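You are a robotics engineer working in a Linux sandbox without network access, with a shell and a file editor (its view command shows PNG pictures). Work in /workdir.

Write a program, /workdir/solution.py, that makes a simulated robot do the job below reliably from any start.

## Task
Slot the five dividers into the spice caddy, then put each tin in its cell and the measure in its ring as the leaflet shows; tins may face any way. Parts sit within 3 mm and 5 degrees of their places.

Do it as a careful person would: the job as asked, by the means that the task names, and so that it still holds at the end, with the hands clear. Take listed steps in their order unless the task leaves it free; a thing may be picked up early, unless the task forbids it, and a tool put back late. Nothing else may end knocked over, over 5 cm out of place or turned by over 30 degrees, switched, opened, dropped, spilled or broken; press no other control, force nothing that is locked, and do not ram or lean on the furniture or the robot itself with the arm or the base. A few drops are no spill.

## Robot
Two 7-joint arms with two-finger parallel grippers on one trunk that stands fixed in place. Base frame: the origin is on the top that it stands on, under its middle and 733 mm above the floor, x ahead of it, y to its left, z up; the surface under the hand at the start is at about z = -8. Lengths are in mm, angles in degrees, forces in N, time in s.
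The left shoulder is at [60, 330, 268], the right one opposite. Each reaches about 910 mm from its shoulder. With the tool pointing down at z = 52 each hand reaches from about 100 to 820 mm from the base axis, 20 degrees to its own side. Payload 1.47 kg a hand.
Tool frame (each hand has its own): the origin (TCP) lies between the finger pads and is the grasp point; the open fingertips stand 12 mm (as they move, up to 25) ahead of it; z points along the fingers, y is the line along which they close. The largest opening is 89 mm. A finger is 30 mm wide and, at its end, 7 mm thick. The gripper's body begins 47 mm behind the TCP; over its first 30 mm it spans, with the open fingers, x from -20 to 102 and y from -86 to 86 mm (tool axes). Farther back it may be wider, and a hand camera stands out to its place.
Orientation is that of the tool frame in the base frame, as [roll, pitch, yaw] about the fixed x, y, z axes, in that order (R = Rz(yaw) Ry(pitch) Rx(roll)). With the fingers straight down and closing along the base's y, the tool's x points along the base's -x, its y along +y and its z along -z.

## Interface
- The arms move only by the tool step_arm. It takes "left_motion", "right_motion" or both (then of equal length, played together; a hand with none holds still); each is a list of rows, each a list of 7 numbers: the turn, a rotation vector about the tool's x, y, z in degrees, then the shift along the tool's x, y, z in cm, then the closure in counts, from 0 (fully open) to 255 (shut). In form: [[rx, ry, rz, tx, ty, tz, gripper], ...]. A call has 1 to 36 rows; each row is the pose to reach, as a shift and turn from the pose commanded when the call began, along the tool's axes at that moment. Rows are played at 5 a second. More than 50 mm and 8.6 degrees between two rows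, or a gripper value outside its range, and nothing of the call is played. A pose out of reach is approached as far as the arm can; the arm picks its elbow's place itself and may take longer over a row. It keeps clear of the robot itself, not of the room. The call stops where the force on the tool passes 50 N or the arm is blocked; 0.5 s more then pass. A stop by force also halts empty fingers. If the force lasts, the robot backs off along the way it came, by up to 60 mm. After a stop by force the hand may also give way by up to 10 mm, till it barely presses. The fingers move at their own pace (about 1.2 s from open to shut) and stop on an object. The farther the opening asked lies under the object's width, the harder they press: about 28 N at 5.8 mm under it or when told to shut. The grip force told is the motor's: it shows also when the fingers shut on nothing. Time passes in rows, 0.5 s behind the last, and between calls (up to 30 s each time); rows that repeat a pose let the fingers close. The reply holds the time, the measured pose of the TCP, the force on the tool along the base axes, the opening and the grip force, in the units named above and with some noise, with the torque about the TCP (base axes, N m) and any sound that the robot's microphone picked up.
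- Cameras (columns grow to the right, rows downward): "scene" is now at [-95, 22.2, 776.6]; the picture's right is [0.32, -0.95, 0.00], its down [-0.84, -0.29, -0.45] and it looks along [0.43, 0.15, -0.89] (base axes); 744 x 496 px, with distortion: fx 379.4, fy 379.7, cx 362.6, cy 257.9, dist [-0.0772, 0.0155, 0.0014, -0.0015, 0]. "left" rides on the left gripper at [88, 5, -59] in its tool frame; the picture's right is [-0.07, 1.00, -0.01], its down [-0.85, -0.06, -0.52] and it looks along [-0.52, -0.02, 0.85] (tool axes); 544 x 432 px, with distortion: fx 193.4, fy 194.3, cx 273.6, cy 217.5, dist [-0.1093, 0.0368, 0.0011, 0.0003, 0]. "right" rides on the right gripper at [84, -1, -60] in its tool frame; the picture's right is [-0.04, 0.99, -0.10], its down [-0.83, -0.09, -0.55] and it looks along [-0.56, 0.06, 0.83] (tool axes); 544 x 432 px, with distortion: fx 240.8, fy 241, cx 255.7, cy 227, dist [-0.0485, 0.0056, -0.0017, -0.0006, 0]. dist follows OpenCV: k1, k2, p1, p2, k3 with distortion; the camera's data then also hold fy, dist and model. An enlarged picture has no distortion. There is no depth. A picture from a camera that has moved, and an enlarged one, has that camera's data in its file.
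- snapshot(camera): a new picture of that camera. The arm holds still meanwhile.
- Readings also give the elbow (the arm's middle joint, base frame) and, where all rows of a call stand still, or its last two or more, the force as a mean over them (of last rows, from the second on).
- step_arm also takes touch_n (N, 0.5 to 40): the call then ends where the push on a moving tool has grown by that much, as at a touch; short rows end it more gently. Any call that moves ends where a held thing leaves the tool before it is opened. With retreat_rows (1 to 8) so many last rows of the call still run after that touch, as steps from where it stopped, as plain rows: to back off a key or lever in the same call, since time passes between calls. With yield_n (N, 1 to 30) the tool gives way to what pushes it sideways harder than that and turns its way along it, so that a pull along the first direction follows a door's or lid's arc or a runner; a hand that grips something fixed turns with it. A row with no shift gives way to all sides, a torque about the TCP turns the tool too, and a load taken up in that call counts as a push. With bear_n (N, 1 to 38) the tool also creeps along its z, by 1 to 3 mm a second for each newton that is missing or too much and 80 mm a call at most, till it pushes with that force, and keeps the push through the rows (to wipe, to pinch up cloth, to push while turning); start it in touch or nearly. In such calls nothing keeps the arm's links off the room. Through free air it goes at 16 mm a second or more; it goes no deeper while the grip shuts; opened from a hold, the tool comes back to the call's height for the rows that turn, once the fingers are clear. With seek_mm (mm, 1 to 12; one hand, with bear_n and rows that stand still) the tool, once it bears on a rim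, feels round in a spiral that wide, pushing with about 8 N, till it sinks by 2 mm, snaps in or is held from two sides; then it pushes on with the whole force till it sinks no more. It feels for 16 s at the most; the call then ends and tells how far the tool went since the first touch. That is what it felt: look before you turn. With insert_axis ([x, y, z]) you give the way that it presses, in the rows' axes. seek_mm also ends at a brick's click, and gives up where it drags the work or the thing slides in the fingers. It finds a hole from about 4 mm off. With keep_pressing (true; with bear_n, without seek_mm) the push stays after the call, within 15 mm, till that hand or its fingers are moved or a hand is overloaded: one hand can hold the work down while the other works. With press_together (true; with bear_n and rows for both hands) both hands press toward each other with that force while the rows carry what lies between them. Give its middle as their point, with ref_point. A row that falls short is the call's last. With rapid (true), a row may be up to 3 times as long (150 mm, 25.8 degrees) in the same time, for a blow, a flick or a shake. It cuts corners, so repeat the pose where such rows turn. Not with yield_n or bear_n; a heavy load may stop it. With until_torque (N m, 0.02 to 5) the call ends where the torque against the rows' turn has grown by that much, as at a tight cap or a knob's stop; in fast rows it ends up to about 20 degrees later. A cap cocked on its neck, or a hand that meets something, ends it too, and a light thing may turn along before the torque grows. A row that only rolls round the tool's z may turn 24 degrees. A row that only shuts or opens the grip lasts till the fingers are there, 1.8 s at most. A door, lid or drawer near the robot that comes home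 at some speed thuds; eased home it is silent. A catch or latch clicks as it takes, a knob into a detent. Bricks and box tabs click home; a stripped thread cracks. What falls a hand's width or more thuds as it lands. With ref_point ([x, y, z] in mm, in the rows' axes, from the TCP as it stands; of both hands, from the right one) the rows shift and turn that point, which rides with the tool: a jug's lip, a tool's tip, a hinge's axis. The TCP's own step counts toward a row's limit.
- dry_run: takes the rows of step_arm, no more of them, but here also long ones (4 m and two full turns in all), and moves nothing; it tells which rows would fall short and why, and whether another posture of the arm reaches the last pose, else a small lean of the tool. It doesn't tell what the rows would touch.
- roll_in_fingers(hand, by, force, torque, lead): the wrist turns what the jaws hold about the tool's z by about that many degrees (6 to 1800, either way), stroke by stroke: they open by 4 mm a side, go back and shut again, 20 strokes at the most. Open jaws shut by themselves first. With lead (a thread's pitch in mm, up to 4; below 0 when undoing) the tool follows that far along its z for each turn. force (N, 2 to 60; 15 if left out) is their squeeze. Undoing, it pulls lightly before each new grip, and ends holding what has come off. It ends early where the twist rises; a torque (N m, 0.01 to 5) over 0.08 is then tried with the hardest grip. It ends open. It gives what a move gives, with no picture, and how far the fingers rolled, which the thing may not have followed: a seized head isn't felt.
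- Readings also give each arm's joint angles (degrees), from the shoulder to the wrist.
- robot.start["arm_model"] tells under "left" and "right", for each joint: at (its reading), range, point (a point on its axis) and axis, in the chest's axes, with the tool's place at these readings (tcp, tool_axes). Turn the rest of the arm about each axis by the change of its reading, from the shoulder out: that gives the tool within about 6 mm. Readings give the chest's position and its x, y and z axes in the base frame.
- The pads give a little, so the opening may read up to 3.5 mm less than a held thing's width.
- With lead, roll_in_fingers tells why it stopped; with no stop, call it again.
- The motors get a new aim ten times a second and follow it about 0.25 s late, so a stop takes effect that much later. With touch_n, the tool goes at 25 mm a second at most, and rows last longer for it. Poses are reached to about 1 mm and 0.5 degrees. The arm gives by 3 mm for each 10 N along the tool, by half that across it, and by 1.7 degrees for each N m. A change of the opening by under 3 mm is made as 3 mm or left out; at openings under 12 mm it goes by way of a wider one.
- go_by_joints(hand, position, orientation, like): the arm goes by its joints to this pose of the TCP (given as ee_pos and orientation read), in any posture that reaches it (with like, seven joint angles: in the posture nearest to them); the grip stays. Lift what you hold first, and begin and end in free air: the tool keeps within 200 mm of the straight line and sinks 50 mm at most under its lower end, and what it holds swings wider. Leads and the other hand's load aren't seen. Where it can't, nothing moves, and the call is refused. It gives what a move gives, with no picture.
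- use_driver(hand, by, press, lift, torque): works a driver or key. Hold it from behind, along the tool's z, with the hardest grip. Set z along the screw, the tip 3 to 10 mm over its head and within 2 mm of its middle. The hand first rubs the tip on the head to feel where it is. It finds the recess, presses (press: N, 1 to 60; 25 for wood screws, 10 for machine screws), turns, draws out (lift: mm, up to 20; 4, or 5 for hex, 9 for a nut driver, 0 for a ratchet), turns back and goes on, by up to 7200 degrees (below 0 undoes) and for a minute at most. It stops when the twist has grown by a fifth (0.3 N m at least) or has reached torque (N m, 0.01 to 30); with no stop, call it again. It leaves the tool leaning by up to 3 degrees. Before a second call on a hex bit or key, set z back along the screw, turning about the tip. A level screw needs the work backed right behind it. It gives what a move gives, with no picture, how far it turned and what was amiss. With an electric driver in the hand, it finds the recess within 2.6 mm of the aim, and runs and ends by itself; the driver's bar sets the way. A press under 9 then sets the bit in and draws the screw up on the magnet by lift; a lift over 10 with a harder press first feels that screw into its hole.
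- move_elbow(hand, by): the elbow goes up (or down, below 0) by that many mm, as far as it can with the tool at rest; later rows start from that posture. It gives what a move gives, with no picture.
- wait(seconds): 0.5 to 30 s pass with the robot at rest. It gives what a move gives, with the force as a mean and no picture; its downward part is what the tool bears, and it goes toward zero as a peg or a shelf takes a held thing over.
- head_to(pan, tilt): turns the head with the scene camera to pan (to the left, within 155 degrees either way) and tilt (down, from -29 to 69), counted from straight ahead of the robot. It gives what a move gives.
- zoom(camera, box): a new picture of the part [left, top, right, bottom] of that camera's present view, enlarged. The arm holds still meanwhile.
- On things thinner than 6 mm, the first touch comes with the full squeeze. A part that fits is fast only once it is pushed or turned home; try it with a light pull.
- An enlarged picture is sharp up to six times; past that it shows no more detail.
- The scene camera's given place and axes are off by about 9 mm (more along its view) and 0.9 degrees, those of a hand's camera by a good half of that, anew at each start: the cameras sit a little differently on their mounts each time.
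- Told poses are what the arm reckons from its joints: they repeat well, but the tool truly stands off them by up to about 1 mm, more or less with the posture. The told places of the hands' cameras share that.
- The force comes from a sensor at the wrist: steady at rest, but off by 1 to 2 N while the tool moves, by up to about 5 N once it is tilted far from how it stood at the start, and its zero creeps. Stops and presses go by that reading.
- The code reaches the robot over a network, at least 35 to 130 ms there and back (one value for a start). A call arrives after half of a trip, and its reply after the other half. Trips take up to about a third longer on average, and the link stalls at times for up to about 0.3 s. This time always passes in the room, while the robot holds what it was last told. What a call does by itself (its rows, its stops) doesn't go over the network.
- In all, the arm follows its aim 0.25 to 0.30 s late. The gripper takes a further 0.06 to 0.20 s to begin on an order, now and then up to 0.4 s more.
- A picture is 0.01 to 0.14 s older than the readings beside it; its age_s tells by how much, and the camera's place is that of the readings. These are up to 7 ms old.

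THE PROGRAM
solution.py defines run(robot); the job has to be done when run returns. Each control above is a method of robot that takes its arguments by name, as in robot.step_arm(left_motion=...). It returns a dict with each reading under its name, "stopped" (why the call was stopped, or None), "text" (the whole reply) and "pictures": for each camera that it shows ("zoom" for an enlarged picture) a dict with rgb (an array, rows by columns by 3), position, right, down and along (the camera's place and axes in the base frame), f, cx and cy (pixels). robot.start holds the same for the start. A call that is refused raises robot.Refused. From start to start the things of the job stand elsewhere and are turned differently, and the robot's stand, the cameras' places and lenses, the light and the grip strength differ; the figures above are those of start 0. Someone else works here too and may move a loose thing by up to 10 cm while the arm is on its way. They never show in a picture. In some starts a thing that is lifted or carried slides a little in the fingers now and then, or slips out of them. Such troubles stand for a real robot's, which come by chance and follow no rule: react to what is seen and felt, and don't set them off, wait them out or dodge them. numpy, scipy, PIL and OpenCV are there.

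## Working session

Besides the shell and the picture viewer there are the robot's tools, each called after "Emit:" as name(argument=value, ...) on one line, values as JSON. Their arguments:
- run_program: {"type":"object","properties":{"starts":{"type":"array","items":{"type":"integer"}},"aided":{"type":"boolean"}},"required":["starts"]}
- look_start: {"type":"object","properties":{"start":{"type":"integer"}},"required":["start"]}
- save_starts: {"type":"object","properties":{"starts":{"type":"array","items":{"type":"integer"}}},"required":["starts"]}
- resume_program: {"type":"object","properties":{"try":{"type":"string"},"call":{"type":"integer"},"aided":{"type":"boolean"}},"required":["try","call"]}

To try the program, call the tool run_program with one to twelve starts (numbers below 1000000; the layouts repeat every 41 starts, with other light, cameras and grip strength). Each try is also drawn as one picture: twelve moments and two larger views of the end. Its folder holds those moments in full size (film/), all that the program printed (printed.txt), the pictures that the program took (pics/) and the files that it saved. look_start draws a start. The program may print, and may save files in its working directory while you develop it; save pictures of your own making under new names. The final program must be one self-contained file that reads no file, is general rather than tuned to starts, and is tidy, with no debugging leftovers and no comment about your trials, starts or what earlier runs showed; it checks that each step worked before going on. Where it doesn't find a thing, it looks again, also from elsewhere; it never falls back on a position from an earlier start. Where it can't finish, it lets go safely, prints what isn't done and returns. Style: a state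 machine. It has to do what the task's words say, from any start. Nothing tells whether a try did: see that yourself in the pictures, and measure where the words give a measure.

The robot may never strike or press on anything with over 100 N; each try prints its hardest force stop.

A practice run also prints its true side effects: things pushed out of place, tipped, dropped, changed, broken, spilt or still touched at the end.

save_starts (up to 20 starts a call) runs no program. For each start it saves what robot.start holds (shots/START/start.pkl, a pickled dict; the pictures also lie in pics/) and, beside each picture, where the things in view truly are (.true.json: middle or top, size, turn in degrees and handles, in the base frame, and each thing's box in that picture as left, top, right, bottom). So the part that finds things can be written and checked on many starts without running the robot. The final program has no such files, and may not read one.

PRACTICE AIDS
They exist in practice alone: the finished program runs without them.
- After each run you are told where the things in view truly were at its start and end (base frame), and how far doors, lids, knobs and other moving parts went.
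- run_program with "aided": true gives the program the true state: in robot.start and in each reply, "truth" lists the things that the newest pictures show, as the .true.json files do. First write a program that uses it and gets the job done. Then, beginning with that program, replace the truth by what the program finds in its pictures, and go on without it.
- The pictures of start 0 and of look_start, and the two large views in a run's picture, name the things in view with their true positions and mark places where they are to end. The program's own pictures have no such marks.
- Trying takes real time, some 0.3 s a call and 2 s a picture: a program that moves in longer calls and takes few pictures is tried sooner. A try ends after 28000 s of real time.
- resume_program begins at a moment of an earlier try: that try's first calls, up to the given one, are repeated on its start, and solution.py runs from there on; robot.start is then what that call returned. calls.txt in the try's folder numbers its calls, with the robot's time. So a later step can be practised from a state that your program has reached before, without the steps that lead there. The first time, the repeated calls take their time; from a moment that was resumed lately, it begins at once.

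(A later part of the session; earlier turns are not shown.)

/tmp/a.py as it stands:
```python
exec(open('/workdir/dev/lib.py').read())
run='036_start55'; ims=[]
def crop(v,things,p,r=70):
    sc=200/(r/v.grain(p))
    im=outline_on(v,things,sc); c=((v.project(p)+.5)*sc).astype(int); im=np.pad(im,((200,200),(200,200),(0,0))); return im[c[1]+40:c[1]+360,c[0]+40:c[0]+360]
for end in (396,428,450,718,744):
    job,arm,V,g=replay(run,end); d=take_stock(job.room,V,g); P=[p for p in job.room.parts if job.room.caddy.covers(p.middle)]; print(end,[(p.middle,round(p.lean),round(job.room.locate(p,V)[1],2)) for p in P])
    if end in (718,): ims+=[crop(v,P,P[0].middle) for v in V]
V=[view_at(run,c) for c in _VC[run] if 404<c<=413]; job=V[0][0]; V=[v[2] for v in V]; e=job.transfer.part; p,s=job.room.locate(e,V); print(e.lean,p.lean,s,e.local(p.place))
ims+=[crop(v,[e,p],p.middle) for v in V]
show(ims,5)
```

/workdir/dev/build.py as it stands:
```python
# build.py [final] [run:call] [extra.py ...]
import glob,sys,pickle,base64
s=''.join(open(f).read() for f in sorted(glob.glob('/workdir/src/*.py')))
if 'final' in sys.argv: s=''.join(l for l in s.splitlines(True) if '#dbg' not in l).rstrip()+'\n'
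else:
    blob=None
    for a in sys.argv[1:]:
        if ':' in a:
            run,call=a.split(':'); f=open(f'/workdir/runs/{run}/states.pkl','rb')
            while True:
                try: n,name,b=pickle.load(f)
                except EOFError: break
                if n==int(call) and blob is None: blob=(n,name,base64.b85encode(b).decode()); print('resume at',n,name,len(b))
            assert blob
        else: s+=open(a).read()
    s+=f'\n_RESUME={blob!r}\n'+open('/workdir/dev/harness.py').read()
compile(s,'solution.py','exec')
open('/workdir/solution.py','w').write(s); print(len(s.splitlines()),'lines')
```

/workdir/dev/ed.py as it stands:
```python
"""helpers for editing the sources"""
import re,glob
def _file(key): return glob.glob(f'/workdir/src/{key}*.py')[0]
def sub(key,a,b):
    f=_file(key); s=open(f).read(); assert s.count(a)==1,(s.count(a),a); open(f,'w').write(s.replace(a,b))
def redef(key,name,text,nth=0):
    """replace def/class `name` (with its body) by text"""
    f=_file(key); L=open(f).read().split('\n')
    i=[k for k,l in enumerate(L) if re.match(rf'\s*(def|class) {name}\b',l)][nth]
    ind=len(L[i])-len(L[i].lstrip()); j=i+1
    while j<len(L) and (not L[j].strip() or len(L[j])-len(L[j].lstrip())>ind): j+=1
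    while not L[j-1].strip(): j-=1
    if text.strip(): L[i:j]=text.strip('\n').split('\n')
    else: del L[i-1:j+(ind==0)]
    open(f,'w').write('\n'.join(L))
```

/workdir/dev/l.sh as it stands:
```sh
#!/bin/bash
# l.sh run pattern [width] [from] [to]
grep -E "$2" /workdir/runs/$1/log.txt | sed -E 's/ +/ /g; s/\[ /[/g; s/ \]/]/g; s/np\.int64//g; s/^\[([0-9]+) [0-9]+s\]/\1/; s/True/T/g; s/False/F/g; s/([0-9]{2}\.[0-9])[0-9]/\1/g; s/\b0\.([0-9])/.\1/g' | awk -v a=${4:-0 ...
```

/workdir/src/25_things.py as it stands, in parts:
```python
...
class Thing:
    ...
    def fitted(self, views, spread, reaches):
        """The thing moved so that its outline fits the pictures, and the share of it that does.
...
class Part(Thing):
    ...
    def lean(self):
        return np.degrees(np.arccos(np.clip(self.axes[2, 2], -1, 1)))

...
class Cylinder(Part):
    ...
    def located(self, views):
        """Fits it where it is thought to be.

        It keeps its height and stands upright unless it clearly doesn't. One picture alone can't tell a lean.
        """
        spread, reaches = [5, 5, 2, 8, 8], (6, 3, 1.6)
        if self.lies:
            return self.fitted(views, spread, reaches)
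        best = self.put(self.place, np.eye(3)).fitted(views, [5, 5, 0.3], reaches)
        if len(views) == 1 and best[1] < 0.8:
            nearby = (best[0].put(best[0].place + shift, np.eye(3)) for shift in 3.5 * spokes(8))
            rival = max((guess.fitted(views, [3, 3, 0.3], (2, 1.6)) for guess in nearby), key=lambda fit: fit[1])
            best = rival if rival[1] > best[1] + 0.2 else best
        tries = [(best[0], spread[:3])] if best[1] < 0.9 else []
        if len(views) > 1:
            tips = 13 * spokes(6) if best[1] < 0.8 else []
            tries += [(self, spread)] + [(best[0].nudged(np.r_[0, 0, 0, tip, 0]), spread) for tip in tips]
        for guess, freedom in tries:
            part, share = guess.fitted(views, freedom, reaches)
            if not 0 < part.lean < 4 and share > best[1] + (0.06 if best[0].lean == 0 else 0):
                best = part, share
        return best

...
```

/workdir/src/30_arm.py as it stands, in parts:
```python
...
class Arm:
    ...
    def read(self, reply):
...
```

View /tmp/m.png

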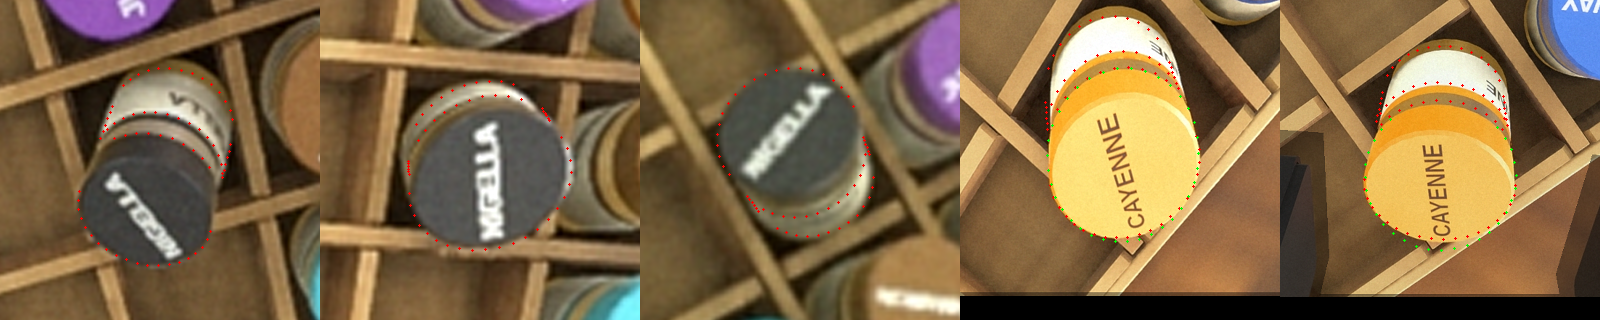

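```bash
cd /workdir && cat > /tmp/e.py <<'E'
exec(open('/workdir/dev/ed.py').read())
sub('25','''        for guess, freedom in tries:
            part, share = guess.fitted(views, freedom, reaches)
            if not 0 < part.lean < 4 and share > best[1] + (0.06 if best[0].lean == 0 else 0):''','''        head_start = 0.06 if self.lean < 15 else -0.15
        for guess, freedom in tries:
            part, share = guess.fitted(views, freedom, reaches)
            if not 0 < part.lean < 4 and share > best[1] + head_start * (best[0].lean == 0):''')
sub('25','''        It keeps its height and stands upright unless it clearly doesn't. One picture alone can't tell a lean.''','''        If it is thought to be upright, it takes a clearly better fit to raise or tip it. A lean needs two pictures.''')
E
python3 /tmp/e.py; python3 /tmp/a.py | grep -v scanned; python3 dev/build.py; cp -r src dev/old/src_037
```

```text
396 [(array([ 584.91, -239.65, -129.23]), 32, np.float64(0.92))]
428 [(array([ 584.92, -240.13, -129.  ]), 32, np.float64(0.96))]
450 [(array([ 584.69, -240.84, -129.36]), 30, np.float64(0.88))]
718 [(array([ 559.43, -157.19, -129.65]), 32, np.float64(0.81))]
744 [(array([ 563.06, -163.76, -136.  ]), 0, np.float64(0.78))]
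30.089200366524327 18.67901011055381 0.8292682926829268 [3.82 2.06 1.87]
2488 lines
```

Emit:
run_program(starts=[68,72,74,75,76,77])

```text
start 68: the program ran to its end; ended at 1077 s after 768 calls; force stops 0; side effects: none; picture: runs/037_start68/film.png
truly, at the start (base frame, mm): bamboo spice caddy middle [521.0, -21.0, -158.0], turned 85.0 degrees; long caddy divider middle [491.0, -468.0, -159.0], turned -5.0 degrees; long caddy divider middle [496.0, -395.0, -159.0], turned 4.0 degrees; short caddy divider middle [497.0, -367.0, -159.0], turned 0.0 degrees; short caddy divider middle [473.0, -315.0, -159.0], turned -13.0 degrees; short caddy divider middle [497.0, -271.0, -159.0], turned 169.0 degrees; caraway tin middle [466.0, 304.0, -144.0], turned -104.0 degrees; cayenne tin middle [763.0, 371.0, -148.0], turned -27.0 degrees; cinnamon tin middle [526.0, 287.0, -144.0], turned 179.0 degrees; fennel tin middle [397.0, 217.0, -144.0], turned 162.0 degrees; garlic tin middle [468.0, 218.0, -144.0], turned -127.0 degrees; juniper tin middle [706.0, 276.0, -148.0], turned -65.0 degrees; nigella tin middle [743.0, 193.0, -148.0], turned 114.0 degrees; oregano tin middle [531.0, 187.0, -144.0], turned -35.0 degrees; paprika tin middle [408.0, 285.0, -144.0], turned 76.0 degrees; poppy tin middle [461.0, 386.0, -144.0], turned 102.0 degrees
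truly, at the end (base frame, mm): bamboo spice caddy middle [521.0, -21.0, -158.0], turned 85.0 degrees; long caddy divider middle [551.0, -44.0, -152.0], turned 85.0 degrees; long caddy divider middle [488.0, -38.0, -152.0], turned 85.0 degrees; short caddy divider middle [526.0, 22.0, -152.0], turned -5.0 degrees; short caddy divider middle [520.0, -41.0, -152.0], turned -5.0 degrees; short caddy divider middle [513.0, -104.0, -152.0], turned 175.0 degrees; caraway tin middle [448.0, -131.0, -138.0], turned -155.0 degrees; cayenne tin middle [454.0, -67.0, -138.0], turned -85.0 degrees; cinnamon tin middle [459.0, -5.0, -138.0], turned 129.0 degrees; fennel tin middle [465.0, 60.0, -138.0], turned 156.0 degrees; garlic tin middle [510.0, -136.0, -138.0], turned -148.0 degrees; juniper tin middle [517.0, -73.0, -138.0], turned -108.0 degrees; nigella tin middle [523.0, -9.0, -138.0], turned 79.0 degrees; oregano tin middle [528.0, 54.0, -138.0], turned -70.0 degrees; paprika tin middle [574.0, -142.0, -138.0], turned 78.0 degrees; poppy tin middle [580.0, -79.0, -138.0], turned 44.0 degrees
The caddy is complete.

start 72: the program ran to its end; ended at 996 s after 745 calls; force stops 0; side effects: none; picture: runs/037_start72/film.png
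truly, at the start (base frame, mm): bamboo spice caddy middle [516.0, -67.0, -158.0], turned 174.0 degrees; long caddy divider middle [536.0, -448.0, -159.0], turned -4.0 degrees; long caddy divider middle [523.0, -408.0, -159.0], turned 1.0 degrees; short caddy divider middle [522.0, -362.0, -159.0], turned 1.0 degrees; short caddy divider middle [521.0, -316.0, -159.0], turned 1.0 degrees; short caddy divider middle [520.0, -270.0, -159.0], turned 1.0 degrees; caraway tin middle [455.0, 158.0, -144.0], turned -135.0 degrees; cayenne tin middle [433.0, 238.0, -144.0], turned -120.0 degrees; cinnamon tin middle [504.0, 352.0, -144.0], turned 35.0 degrees; fennel tin middle [386.0, 326.0, -144.0], turned 79.0 degrees; garlic tin middle [397.0, 159.0, -144.0], turned -95.0 degrees; juniper tin middle [617.0, 191.0, -144.0], turned 154.0 degrees; nigella tin middle [731.0, 113.0, -148.0], turned 43.0 degrees; oregano tin middle [607.0, 312.0, -144.0], turned -113.0 degrees; paprika tin middle [595.0, 248.0, -144.0], turned 99.0 degrees; poppy tin middle [533.0, 253.0, -144.0], turned -27.0 degrees
truly, at the end (base frame, mm): bamboo spice caddy middle [516.0, -66.0, -158.0], turned 174.0 degrees; long caddy divider middle [539.0, -38.0, -152.0], turned -6.0 degrees; long caddy divider middle [533.0, -99.0, -152.0], turned -6.0 degrees; short caddy divider middle [535.0, -69.0, -152.0], turned 84.0 degrees; short caddy divider middle [597.0, -75.0, -152.0], turned 84.0 degrees; short caddy divider middle [475.0, -62.0, -152.0], turned 84.0 degrees; caraway tin middle [621.0, -139.0, -138.0], turned -141.0 degrees; cayenne tin middle [560.0, -132.0, -138.0], turned -104.0 degrees; cinnamon tin middle [501.0, -126.0, -138.0], turned -1.0 degrees; fennel tin middle [439.0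, -120.0, -138.0], turned -9.0 degrees; garlic tin middle [627.0, -79.0, -138.0], turned -131.0 degrees; juniper tin middle [567.0, -72.0, -138.0], turned 140.0 degrees; nigella tin middle [507.0, -66.0, -138.0], turned 7.0 degrees; oregano tin middle [446.0, -59.0, -138.0], turned 151.0 degrees; paprika tin middle [634.0, -18.0, -138.0], turned 40.0 degrees; poppy tin middle [573.0, -11.0, -138.0], turned -71.0 degrees
The caddy is complete.

start 74: the program ran to its end; ended at 1048 s after 774 calls; force stops 0; side effects: none; picture: runs/037_start74/film.png
truly, at the start (base frame, mm): bamboo spice caddy middle [390.0, 294.0, 9.0], turned 175.0 degrees; long caddy divider middle [556.0, 685.0, 8.0], turned 165.0 degrees; long caddy divider middle [535.0, 652.0, 8.0], turned 161.0 degrees; short caddy divider middle [521.0, 612.0, 8.0], turned 161.0 degrees; short caddy divider middle [515.0, 562.0, 8.0], turned 146.0 degrees; short caddy divider middle [500.0, 509.0, 8.0], turned 160.0 degrees; caraway tin middle [295.0, -95.0, 21.0], turned -31.0 degrees; cayenne tin middle [131.0, -36.0, 18.0], turned 5.0 degrees; cinnamon tin middle [476.0, 36.0, 21.0], turned -152.0 degrees; fennel tin middle [337.0, 75.0, 21.0], turned -39.0 degrees; garlic tin middle [327.0, -22.0, 21.0], turned 13.0 degrees; juniper tin middle [376.0, -119.0, 21.0], turned 2.0 degrees; nigella tin middle [390.0, -7.0, 21.0], turned -75.0 degrees; oregano tin middle [439.0, -130.0, 21.0], turned 71.0 degrees; paprika tin middle [106.0, 72.0, 18.0], turned -37.0 degrees; poppy tin middle [473.0, -52.0, 21.0], turned -121.0 degrees
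truly, at the end (base frame, mm): bamboo spice caddy middle [391.0, 292.0, 9.0], turned 175.0 degrees; long caddy divider middle [407.0, 262.0, 14.0], turned 175.0 degrees; long caddy divider middle [412.0, 319.0, 14.0], turned 175.0 degrees; short caddy divider middle [410.0, 290.0, 14.0], turned 85.0 degrees; short caddy divider middle [352.0, 295.0, 14.0], turned 85.0 degrees; short caddy divider middle [467.0, 286.0, 14.0], turned 85.0 degrees; caraway tin middle [492.0, 226.0, 27.0], turned 55.0 degrees; cayenne tin middle [434.0, 230.0, 27.0], turned 75.0 degrees; cinnamon tin middle [377.0, 236.0, 27.0], turned -127.0 degrees; fennel tin middle [319.0, 239.0, 27.0], turned -6.0 degrees; garlic tin middle [496.0, 285.0, 27.0], turned -14.0 degrees; juniper tin middle [438.0, 289.0, 27.0], turned 5.0 degrees; nigella tin middle [381.0, 293.0, 27.0], turned -50.0 degrees; oregano tin middle [323.0, 298.0, 27.0], turned 74.0 degrees; paprika tin middle [501.0, 342.0, 27.0], turned 101.0 degrees; poppy tin middle [444.0, 346.0, 27.0], turned -36.0 degrees
The caddy is complete.

start 75: the program ran to its end; ended at 1035 s after 763 calls; force stops 0; side effects: none; picture: runs/037_start75/film.png
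truly, at the start (base frame, mm): bamboo spice caddy middle [578.0, -42.0, -165.0], turned -6.0 degrees; long caddy divider middle [541.0, -452.0, -166.0], turned 9.0 degrees; long caddy divider middle [525.0, -386.0, -166.0], turned 11.0 degrees; short caddy divider middle [527.0, -360.0, -166.0], turned 9.0 degrees; short caddy divider middle [509.0, -322.0, -166.0], turned 22.0 degrees; short caddy divider middle [513.0, -269.0, -166.0], turned 9.0 degrees; caraway tin middle [456.0, 257.0, -152.0], turned -129.0 degrees; cayenne tin middle [553.0, 432.0, -152.0], turned -23.0 degrees; cinnamon tin middle [425.0, 410.0, -152.0], turned -15.0 degrees; fennel tin middle [516.0, 245.0, -152.0], turned 49.0 degrees; garlic tin middle [369.0, 235.0, -152.0], turned 157.0 degrees; juniper tin middle [511.0, 318.0, -152.0], turned 53.0 degrees; nigella tin middle [734.0, 390.0, -156.0], turned -34.0 degrees; oregano tin middle [588.0, 244.0, -152.0], turned 85.0 degrees; paprika tin middle [756.0, 262.0, -156.0], turned -105.0 degrees; poppy tin middle [457.0, 342.0, -152.0], turned -19.0 degrees
truly, at the end (base frame, mm): bamboo spice caddy middle [578.0, -42.0, -165.0], turned -6.0 degrees; long caddy divider middle [562.0, -9.0, -160.0], turned -6.0 degrees; long caddy divider middle [555.0, -70.0, -160.0], turned -6.0 degrees; short caddy divider middle [558.0, -39.0, -160.0], turned 84.0 degrees; short caddy divider middle [497.0, -33.0, -160.0], turned 84.0 degrees; short caddy divider middle [620.0, -45.0, -160.0], turned 84.0 degrees; caraway tin middle [472.0, 31.0, -146.0], turned -157.0 degrees; cayenne tin middle [534.0, 25.0, -146.0], turned -73.0 degrees; cinnamon tin middle [596.0, 18.0, -146.0], turned -66.0 degrees; fennel tin middle [657.0, 12.0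, -146.0], turned 58.0 degrees; garlic tin middle [467.0, -30.0, -146.0], turned 106.0 degrees; juniper tin middle [528.0, -37.0, -146.0], turned 10.0 degrees; nigella tin middle [590.0, -43.0, -146.0], turned -93.0 degrees; oregano tin middle [651.0, -49.0, -146.0], turned 34.0 degrees; paprika tin middle [460.0, -92.0, -146.0], turned -148.0 degrees; poppy tin middle [522.0, -98.0, -146.0], turned -70.0 degrees
The caddy is complete.

start 76: the program ran to its end; ended at 497 s after 282 calls; force stops 0; side effects: none; picture: runs/037_start76/film.png
truly, at the start (base frame, mm): bamboo spice caddy middle [603.0, -86.0, -157.0], turned -4.0 degrees; long caddy divider middle [504.0, -505.0, -158.0], turned -4.0 degrees; long caddy divider middle [504.0, -443.0, -158.0], turned 7.0 degrees; short caddy divider middle [496.0, -398.0, -158.0], turned -4.0 degrees; short caddy divider middle [499.0, -352.0, -158.0], turned -4.0 degrees; short caddy divider middle [489.0, -299.0, -158.0], turned -22.0 degrees; caraway tin middle [620.0, 173.0, -144.0], turned -126.0 degrees; cayenne tin middle [725.0, 344.0, -148.0], turned 38.0 degrees; cinnamon tin middle [412.0, 181.0, -144.0], turned 65.0 degrees; fennel tin middle [772.0, 200.0, -148.0], turned -152.0 degrees; garlic tin middle [555.0, 358.0, -144.0], turned -157.0 degrees; juniper tin middle [484.0, 201.0, -144.0], turned -95.0 degrees; nigella tin middle [635.0, 313.0, -144.0], turned -172.0 degrees; oregano tin middle [552.0, 219.0, -144.0], turned -15.0 degrees; paprika tin middle [427.0, 260.0, -144.0], turned -106.0 degrees; poppy tin middle [489.0, 380.0, -144.0], turned -55.0 degrees
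truly, at the end (base frame, mm): bamboo spice caddy middle [552.0, -9.0, -157.0], turned -4.0 degrees; long caddy divider middle [505.0, -507.0, -158.0], turned -4.0 degrees; long caddy divider middle [503.0, -440.0, -158.0], turned 7.0 degrees; short caddy divider middle [495.0, -395.0, -158.0], turned -4.0 degrees; short caddy divider middle [498.0, -349.0, -158.0], turned -4.0 degrees; short caddy divider middle [489.0, -296.0, -158.0], turned -22.0 degrees; caraway tin middle [620.0, 173.0, -144.0], turned -126.0 degrees; cayenne tin middle [725.0, 344.0, -148.0], turned 38.0 degrees; cinnamon tin middle [412.0, 181.0, -144.0], turned 65.0 degrees; fennel tin middle [772.0, 200.0, -148.0], turned -152.0 degrees; garlic tin middle [555.0, 358.0, -144.0], turned -157.0 degrees; juniper tin middle [484.0, 201.0, -144.0], turned -95.0 degrees; nigella tin middle [635.0, 313.0, -144.0], turned -172.0 degrees; oregano tin middle [552.0, 219.0, -144.0], turned -15.0 degrees; paprika tin middle [427.0, 260.0, -144.0], turned -106.0 degrees; poppy tin middle [489.0, 380.0, -144.0], turned -55.0 degrees
Giving up: the long divider does not go back into its clips.
Not done: long divider 1, long divider 2, short divider 1, short divider 2, short divider 3, tin 1 of row 1, t

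start 77: the program ran to its end; ended at 1273 s after 756 calls; force stops 0; side effects: none; picture: runs/037_start77/film.png
truly, at the start (base frame, mm): bamboo spice caddy middle [280.0, 213.0, 15.0], turned 177.0 degrees; long caddy divider middle [328.0, 624.0, 14.0], turned 175.0 degrees; long caddy divider middle [323.0, 600.0, 14.0], turned 173.0 degrees; short caddy divider middle [321.0, 538.0, 14.0], turned 164.0 degrees; short caddy divider middle [324.0, 476.0, 14.0], turned 175.0 degrees; short caddy divider middle [307.0, 426.0, 14.0], turned 166.0 degrees; caraway tin middle [455.0, -74.0, 28.0], turned 108.0 degrees; cayenne tin middle [138.0, -216.0, 24.0], turned 74.0 degrees; cinnamon tin middle [207.0, -33.0, 28.0], turned -161.0 degrees; fennel tin middle [268.0, -35.0, 28.0], turned 68.0 degrees; garlic tin middle [446.0, -184.0, 28.0], turned 60.0 degrees; juniper tin middle [374.0, -198.0, 28.0], turned 38.0 degrees; nigella tin middle [277.0, -225.0, 28.0], turned 167.0 degrees; oregano tin middle [201.0, -110.0, 28.0], turned -29.0 degrees; paprika tin middle [102.0, -73.0, 24.0], turned -56.0 degrees; poppy tin middle [352.0, -138.0, 28.0], turned 40.0 degrees
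truly, at the end (base frame, mm): bamboo spice caddy middle [280.0, 213.0, 15.0], turned 177.0 degrees; long caddy divider middle [298.0, 182.0, 20.0], turned 176.0 degrees; long caddy divider middle [301.0, 240.0, 20.0], turned 177.0 degrees; short caddy divider middle [300.0, 211.0, 20.0], turned 87.0 degrees; short caddy divider middle [357.0, 207.0, 20.0], turned 87.0 degrees; short caddy divider middle [242.0, 215.0, 20.0], turned 87.0 degrees; caraway tin middle [383.0, 150.0, 33.0], turned 104.0 degrees; cayenne tin middle [325.0, 153.0, 33.0], turned 63.0 degrees; cinnamon tin middle [268.0, 157.0, 33.0], turned -165.0 degrees; fennel tin middle [210.0, 159.0, 33.0], turned 58.0 degrees; garlic tin middle [385.0, 207.0, 33.0], turned 94.0 degrees; juniper tin middle [327.0, 210.0, 33.0], turned 11.0 degrees; nigella tin middle [270.0, 214.0, 33.0], turned -174.0 degrees; oregano tin middle [213.0, 217.0, 33.0], turned -137.0 degrees; paprika tin middle [390.0, 265.0, 33.0], turned -74.0 degrees; poppy tin middle [332.0, 268.0, 33.0], turned 142.0 degrees
Giving up: no part can be brought to the place of measure.
Not done: measure
```

```bash
cd /workdir; dev/l.sh 037_start76 "." 150 150 290 | cut -c1-150 | grep -v "stopped" | head -90;  dev/l.sh 037_start77 "PLAN meas|TROUBLE|found measure|second|scanned|NO ROUTE" 130 | head -40
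```

```text
151 lid [724.6 343.6 -146.3] [237.3 176.9 91.5] 1.0
154 lid [772.1 200.0 -146.0] [65.8 131.4 112.8] 1.0
154 choose 
154 PLAN long divider long divider 1 right 1.84 T [503.4 -504.9 -134.3 -4.08 .04 -0.] [584.5 -53.5 -129.4 -3.5 0. -0.]
154 approach 
163 close [.03 .22 -1.44] .01 1.0
163 grasp 
166 grip 6.3 6.22 [.06 -.38 .29 -.17 .11 .1] [-.1 .2 -.3]
168 carry 
171 caddy [0. 0. 0.] .0 .0 ((0), (1))
172 slot_in 
176 dip -2 0 3 T [-1.4 .3 -3.5] [-.02 .18 .02]
179 dip .5 0 3 T [-1.8 .6 -4.] [-.02 .22 .04]
182 dip -4.5 0 3 T [.7 -.6 -2.9] [-.03 .21 -.03]
185 dip -2 1.5 3 T [-.2 0. -1.8] [-.01 .14 -.01]
188 dip -2 -1.5 3 T [.4 -.3 -1.9] [-.01 .15 -.03]
189 TROUBLE the long divider did not find its slot
189 recover 
194 caddy [0. 0. 0.] .0 .0 ((0), (0))
194 put_back 
197 work .0 T 18.6 [.8 -.1 -2.] [-.01 -.27 -0.]
198 work 1.8 T 17.1 [.2 .1 .3] [.01 -.04 -0.]
199 work .0 T 14.4 [-.1 -.1 .1] [-.02 0. .02]
200 work .0 T 8.09 [0. .2 -2.9] [-.01 .05 -.01]
201 work 1.8 T 7.59 [.7 .5 -5.3] [-.05 .03 -.01]
203 work 3.6 T 7.59 [.1 1.6 -7.] [-.08 .09 0.]
206 work 5.4 T 7.29 [.3 1.5 -6.5] [-.04 .2 0.]
206 TROUBLE the long divider does not go back into its clips
206 recover 
211 caddy [0. 0. 0.] .0 .0 ((0), (0))
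211 put_back 
214 work .0 T 18.6 [-0. -.2 -.2] [-.01 -.02 0.]
215 work .0 T 10.6 [-0. -.1 -.1] [0. 0. 0.]
216 work .0 F 7.39 [-.2 -.3 -1.3] [.03 -0. -.01]
217 work 1.8 T 7.29 [.5 .6 -4.2] [-.04 .18 .02]
219 work 3.6 T 7.19 [.1 1.5 -5.8] [-.06 .13 .02]
221 work 5.4 T 6.89 [.3 1.5 -7.6] [-.03 .18 -.03]
221 TROUBLE the long divider does not go back into its clips
221 recover 
226 caddy [0. 0. 0.] .0 .0 ((0), (0))
226 put_back 
229 work .0 T 18.7 [0. .2 0.] [.01 -.01 -0.]
230 work .0 T 10.0 [-.1 .2 .1] [.02 .02 -.01]
231 work .0 F 7.09 [-.2 .2 -.9] [.02 .11 -.02]
232 work 1.8 T 6.99 [-.7 .6 -4.9] [.03 -.08 -.01]
234 work 3.6 T 6.69 [.5 1.7 -5.7] [-.03 .08 .01]
236 work 5.4 F 6.69 [-.6 .4 -1.1] [.03 .19 .01]
236 TROUBLE the long divider does not go back into its clips
236 recover 
241 caddy [0. 0. 0.] .0 .0 ((0), (0))
241 put_back 
244 work .0 T 18.4 [-.2 -.3 -.1] [-.04 .05 .01]
245 work .0 T 10.3 [-.2 -.3 -0.] [-.06 .04 -0.]
246 work .0 F 6.59 [-.3 -.3 -.9] [-.04 -.08 .02]
247 work 1.8 T 6.69 [-.5 0. -5.1] [-.06 -.19 -0.]
249 work 3.6 T 6.49 [.6 1.3 -6.] [-.08 -.05 -0.]
251 work 5.4 T 6.29 [.2 1.4 -8.] [-.09 .02 .01]
251 TROUBLE the long divider does not go back into its clips
251 recover 
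256 caddy [0. 0. 0.] .0 .0 ((0), (0))
256 put_back 
259 work .0 T 17.6 [.2 -0. .3] [.02 -.02 .01]
260 work .0 T 10.0 [-.1 0. .1] [.01 .04 .01]
261 work .0 F 8.79 [.2 -0. -.5] [.02 .1 -.01]
262 work 1.8 T 8.49 [-.3 .3 -5.] [-.01 -.03 -.01]
264 work 3.6 T 8.39 [.6 1.3 -5.7] [-.08 .05 .01]
266 work 5.4 T 8.19 [.9 1.7 -7.2] [-.05 .03 -0.]
266 TROUBLE the long divider does not go back into its clips
266 PRINT Giving up: the long divider does not go back into its clips.
266 recover 
268 put_back 
270 work .0 T 17.0 [.1 .4 -.1] [.05 -.01 -.01]
271 work .0 T 10.1 [0. .4 -.3] [.04 -0. -.01]
272 work .0 F 8.19 [-.1 0. -.6] [0. .05 -.01]
273 work 1.8 T 8.09 [.5 1.3 -4.5] [-.01 -.22 -.04]
275 work 3.6 T 7.79 [.5 2. -6.4] [-.03 -.11 -.04]
278 work 5.4 T 7.79 [1.1 1.9 -7.8] [-.02 -.2 -.03]
278 put back [2.46 -3.38 7.79 .03 .21 -.2] F
281 finish 184
282 PRINT Not done: long divider 1, long divider 2, short divider 1, short divider 2, short divider 3, tin 1 of row 1, tin 2 of row 1, tin 3 of row 1,
282 real 726.7 cpu 65.6
93 found measure [197.9 519.8 19.1] .0 .84 T
93 found measure [201.4 508.2 43.5] 20.9 .58 T
93 found measure [160.2 297.3 19.7] 11.2 .61 T
93 found measure [160.5 299.9 30.8] 20.8 .65 T
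93 scanned [291.3 552.2 -3.1] 3 [2, 1, 0, 1]
104 scanned [286.3 -127.7 -3.1] 3 [2, 1, 12, 1]
111 second look short divider [306.8 426.6 15.0] .04 .98 T
117 second look short divider [323.9 476.3 14.9] .09 .98 T
681 TROUBLE no part can be brought to the place of measure
696 scanned [260.3 193.9 -3.27] 3 [0, 0, 0, 1]
696 TROUBLE no part can be brought to the place of measure
710 scanned [291.9 329.9 -3.35] 3 [0, 0, 0, 1]
710 TROUBLE no part can be brought to the place of measure
724 scanned [226.2 203. -3.08] 3 [0, 0, 0, 1]
724 TROUBLE no part can be brought to the place of measure
738 scanned [190.4 167.5 -3.03] 3 [0, 0, 0, 1]
738 TROUBLE no part can be brought to the place of measure
752 scanned [189.5 76.5 -3.6] 3 [0, 0, 0, 1]
752 TROUBLE no part can be brought to the place of measure
```

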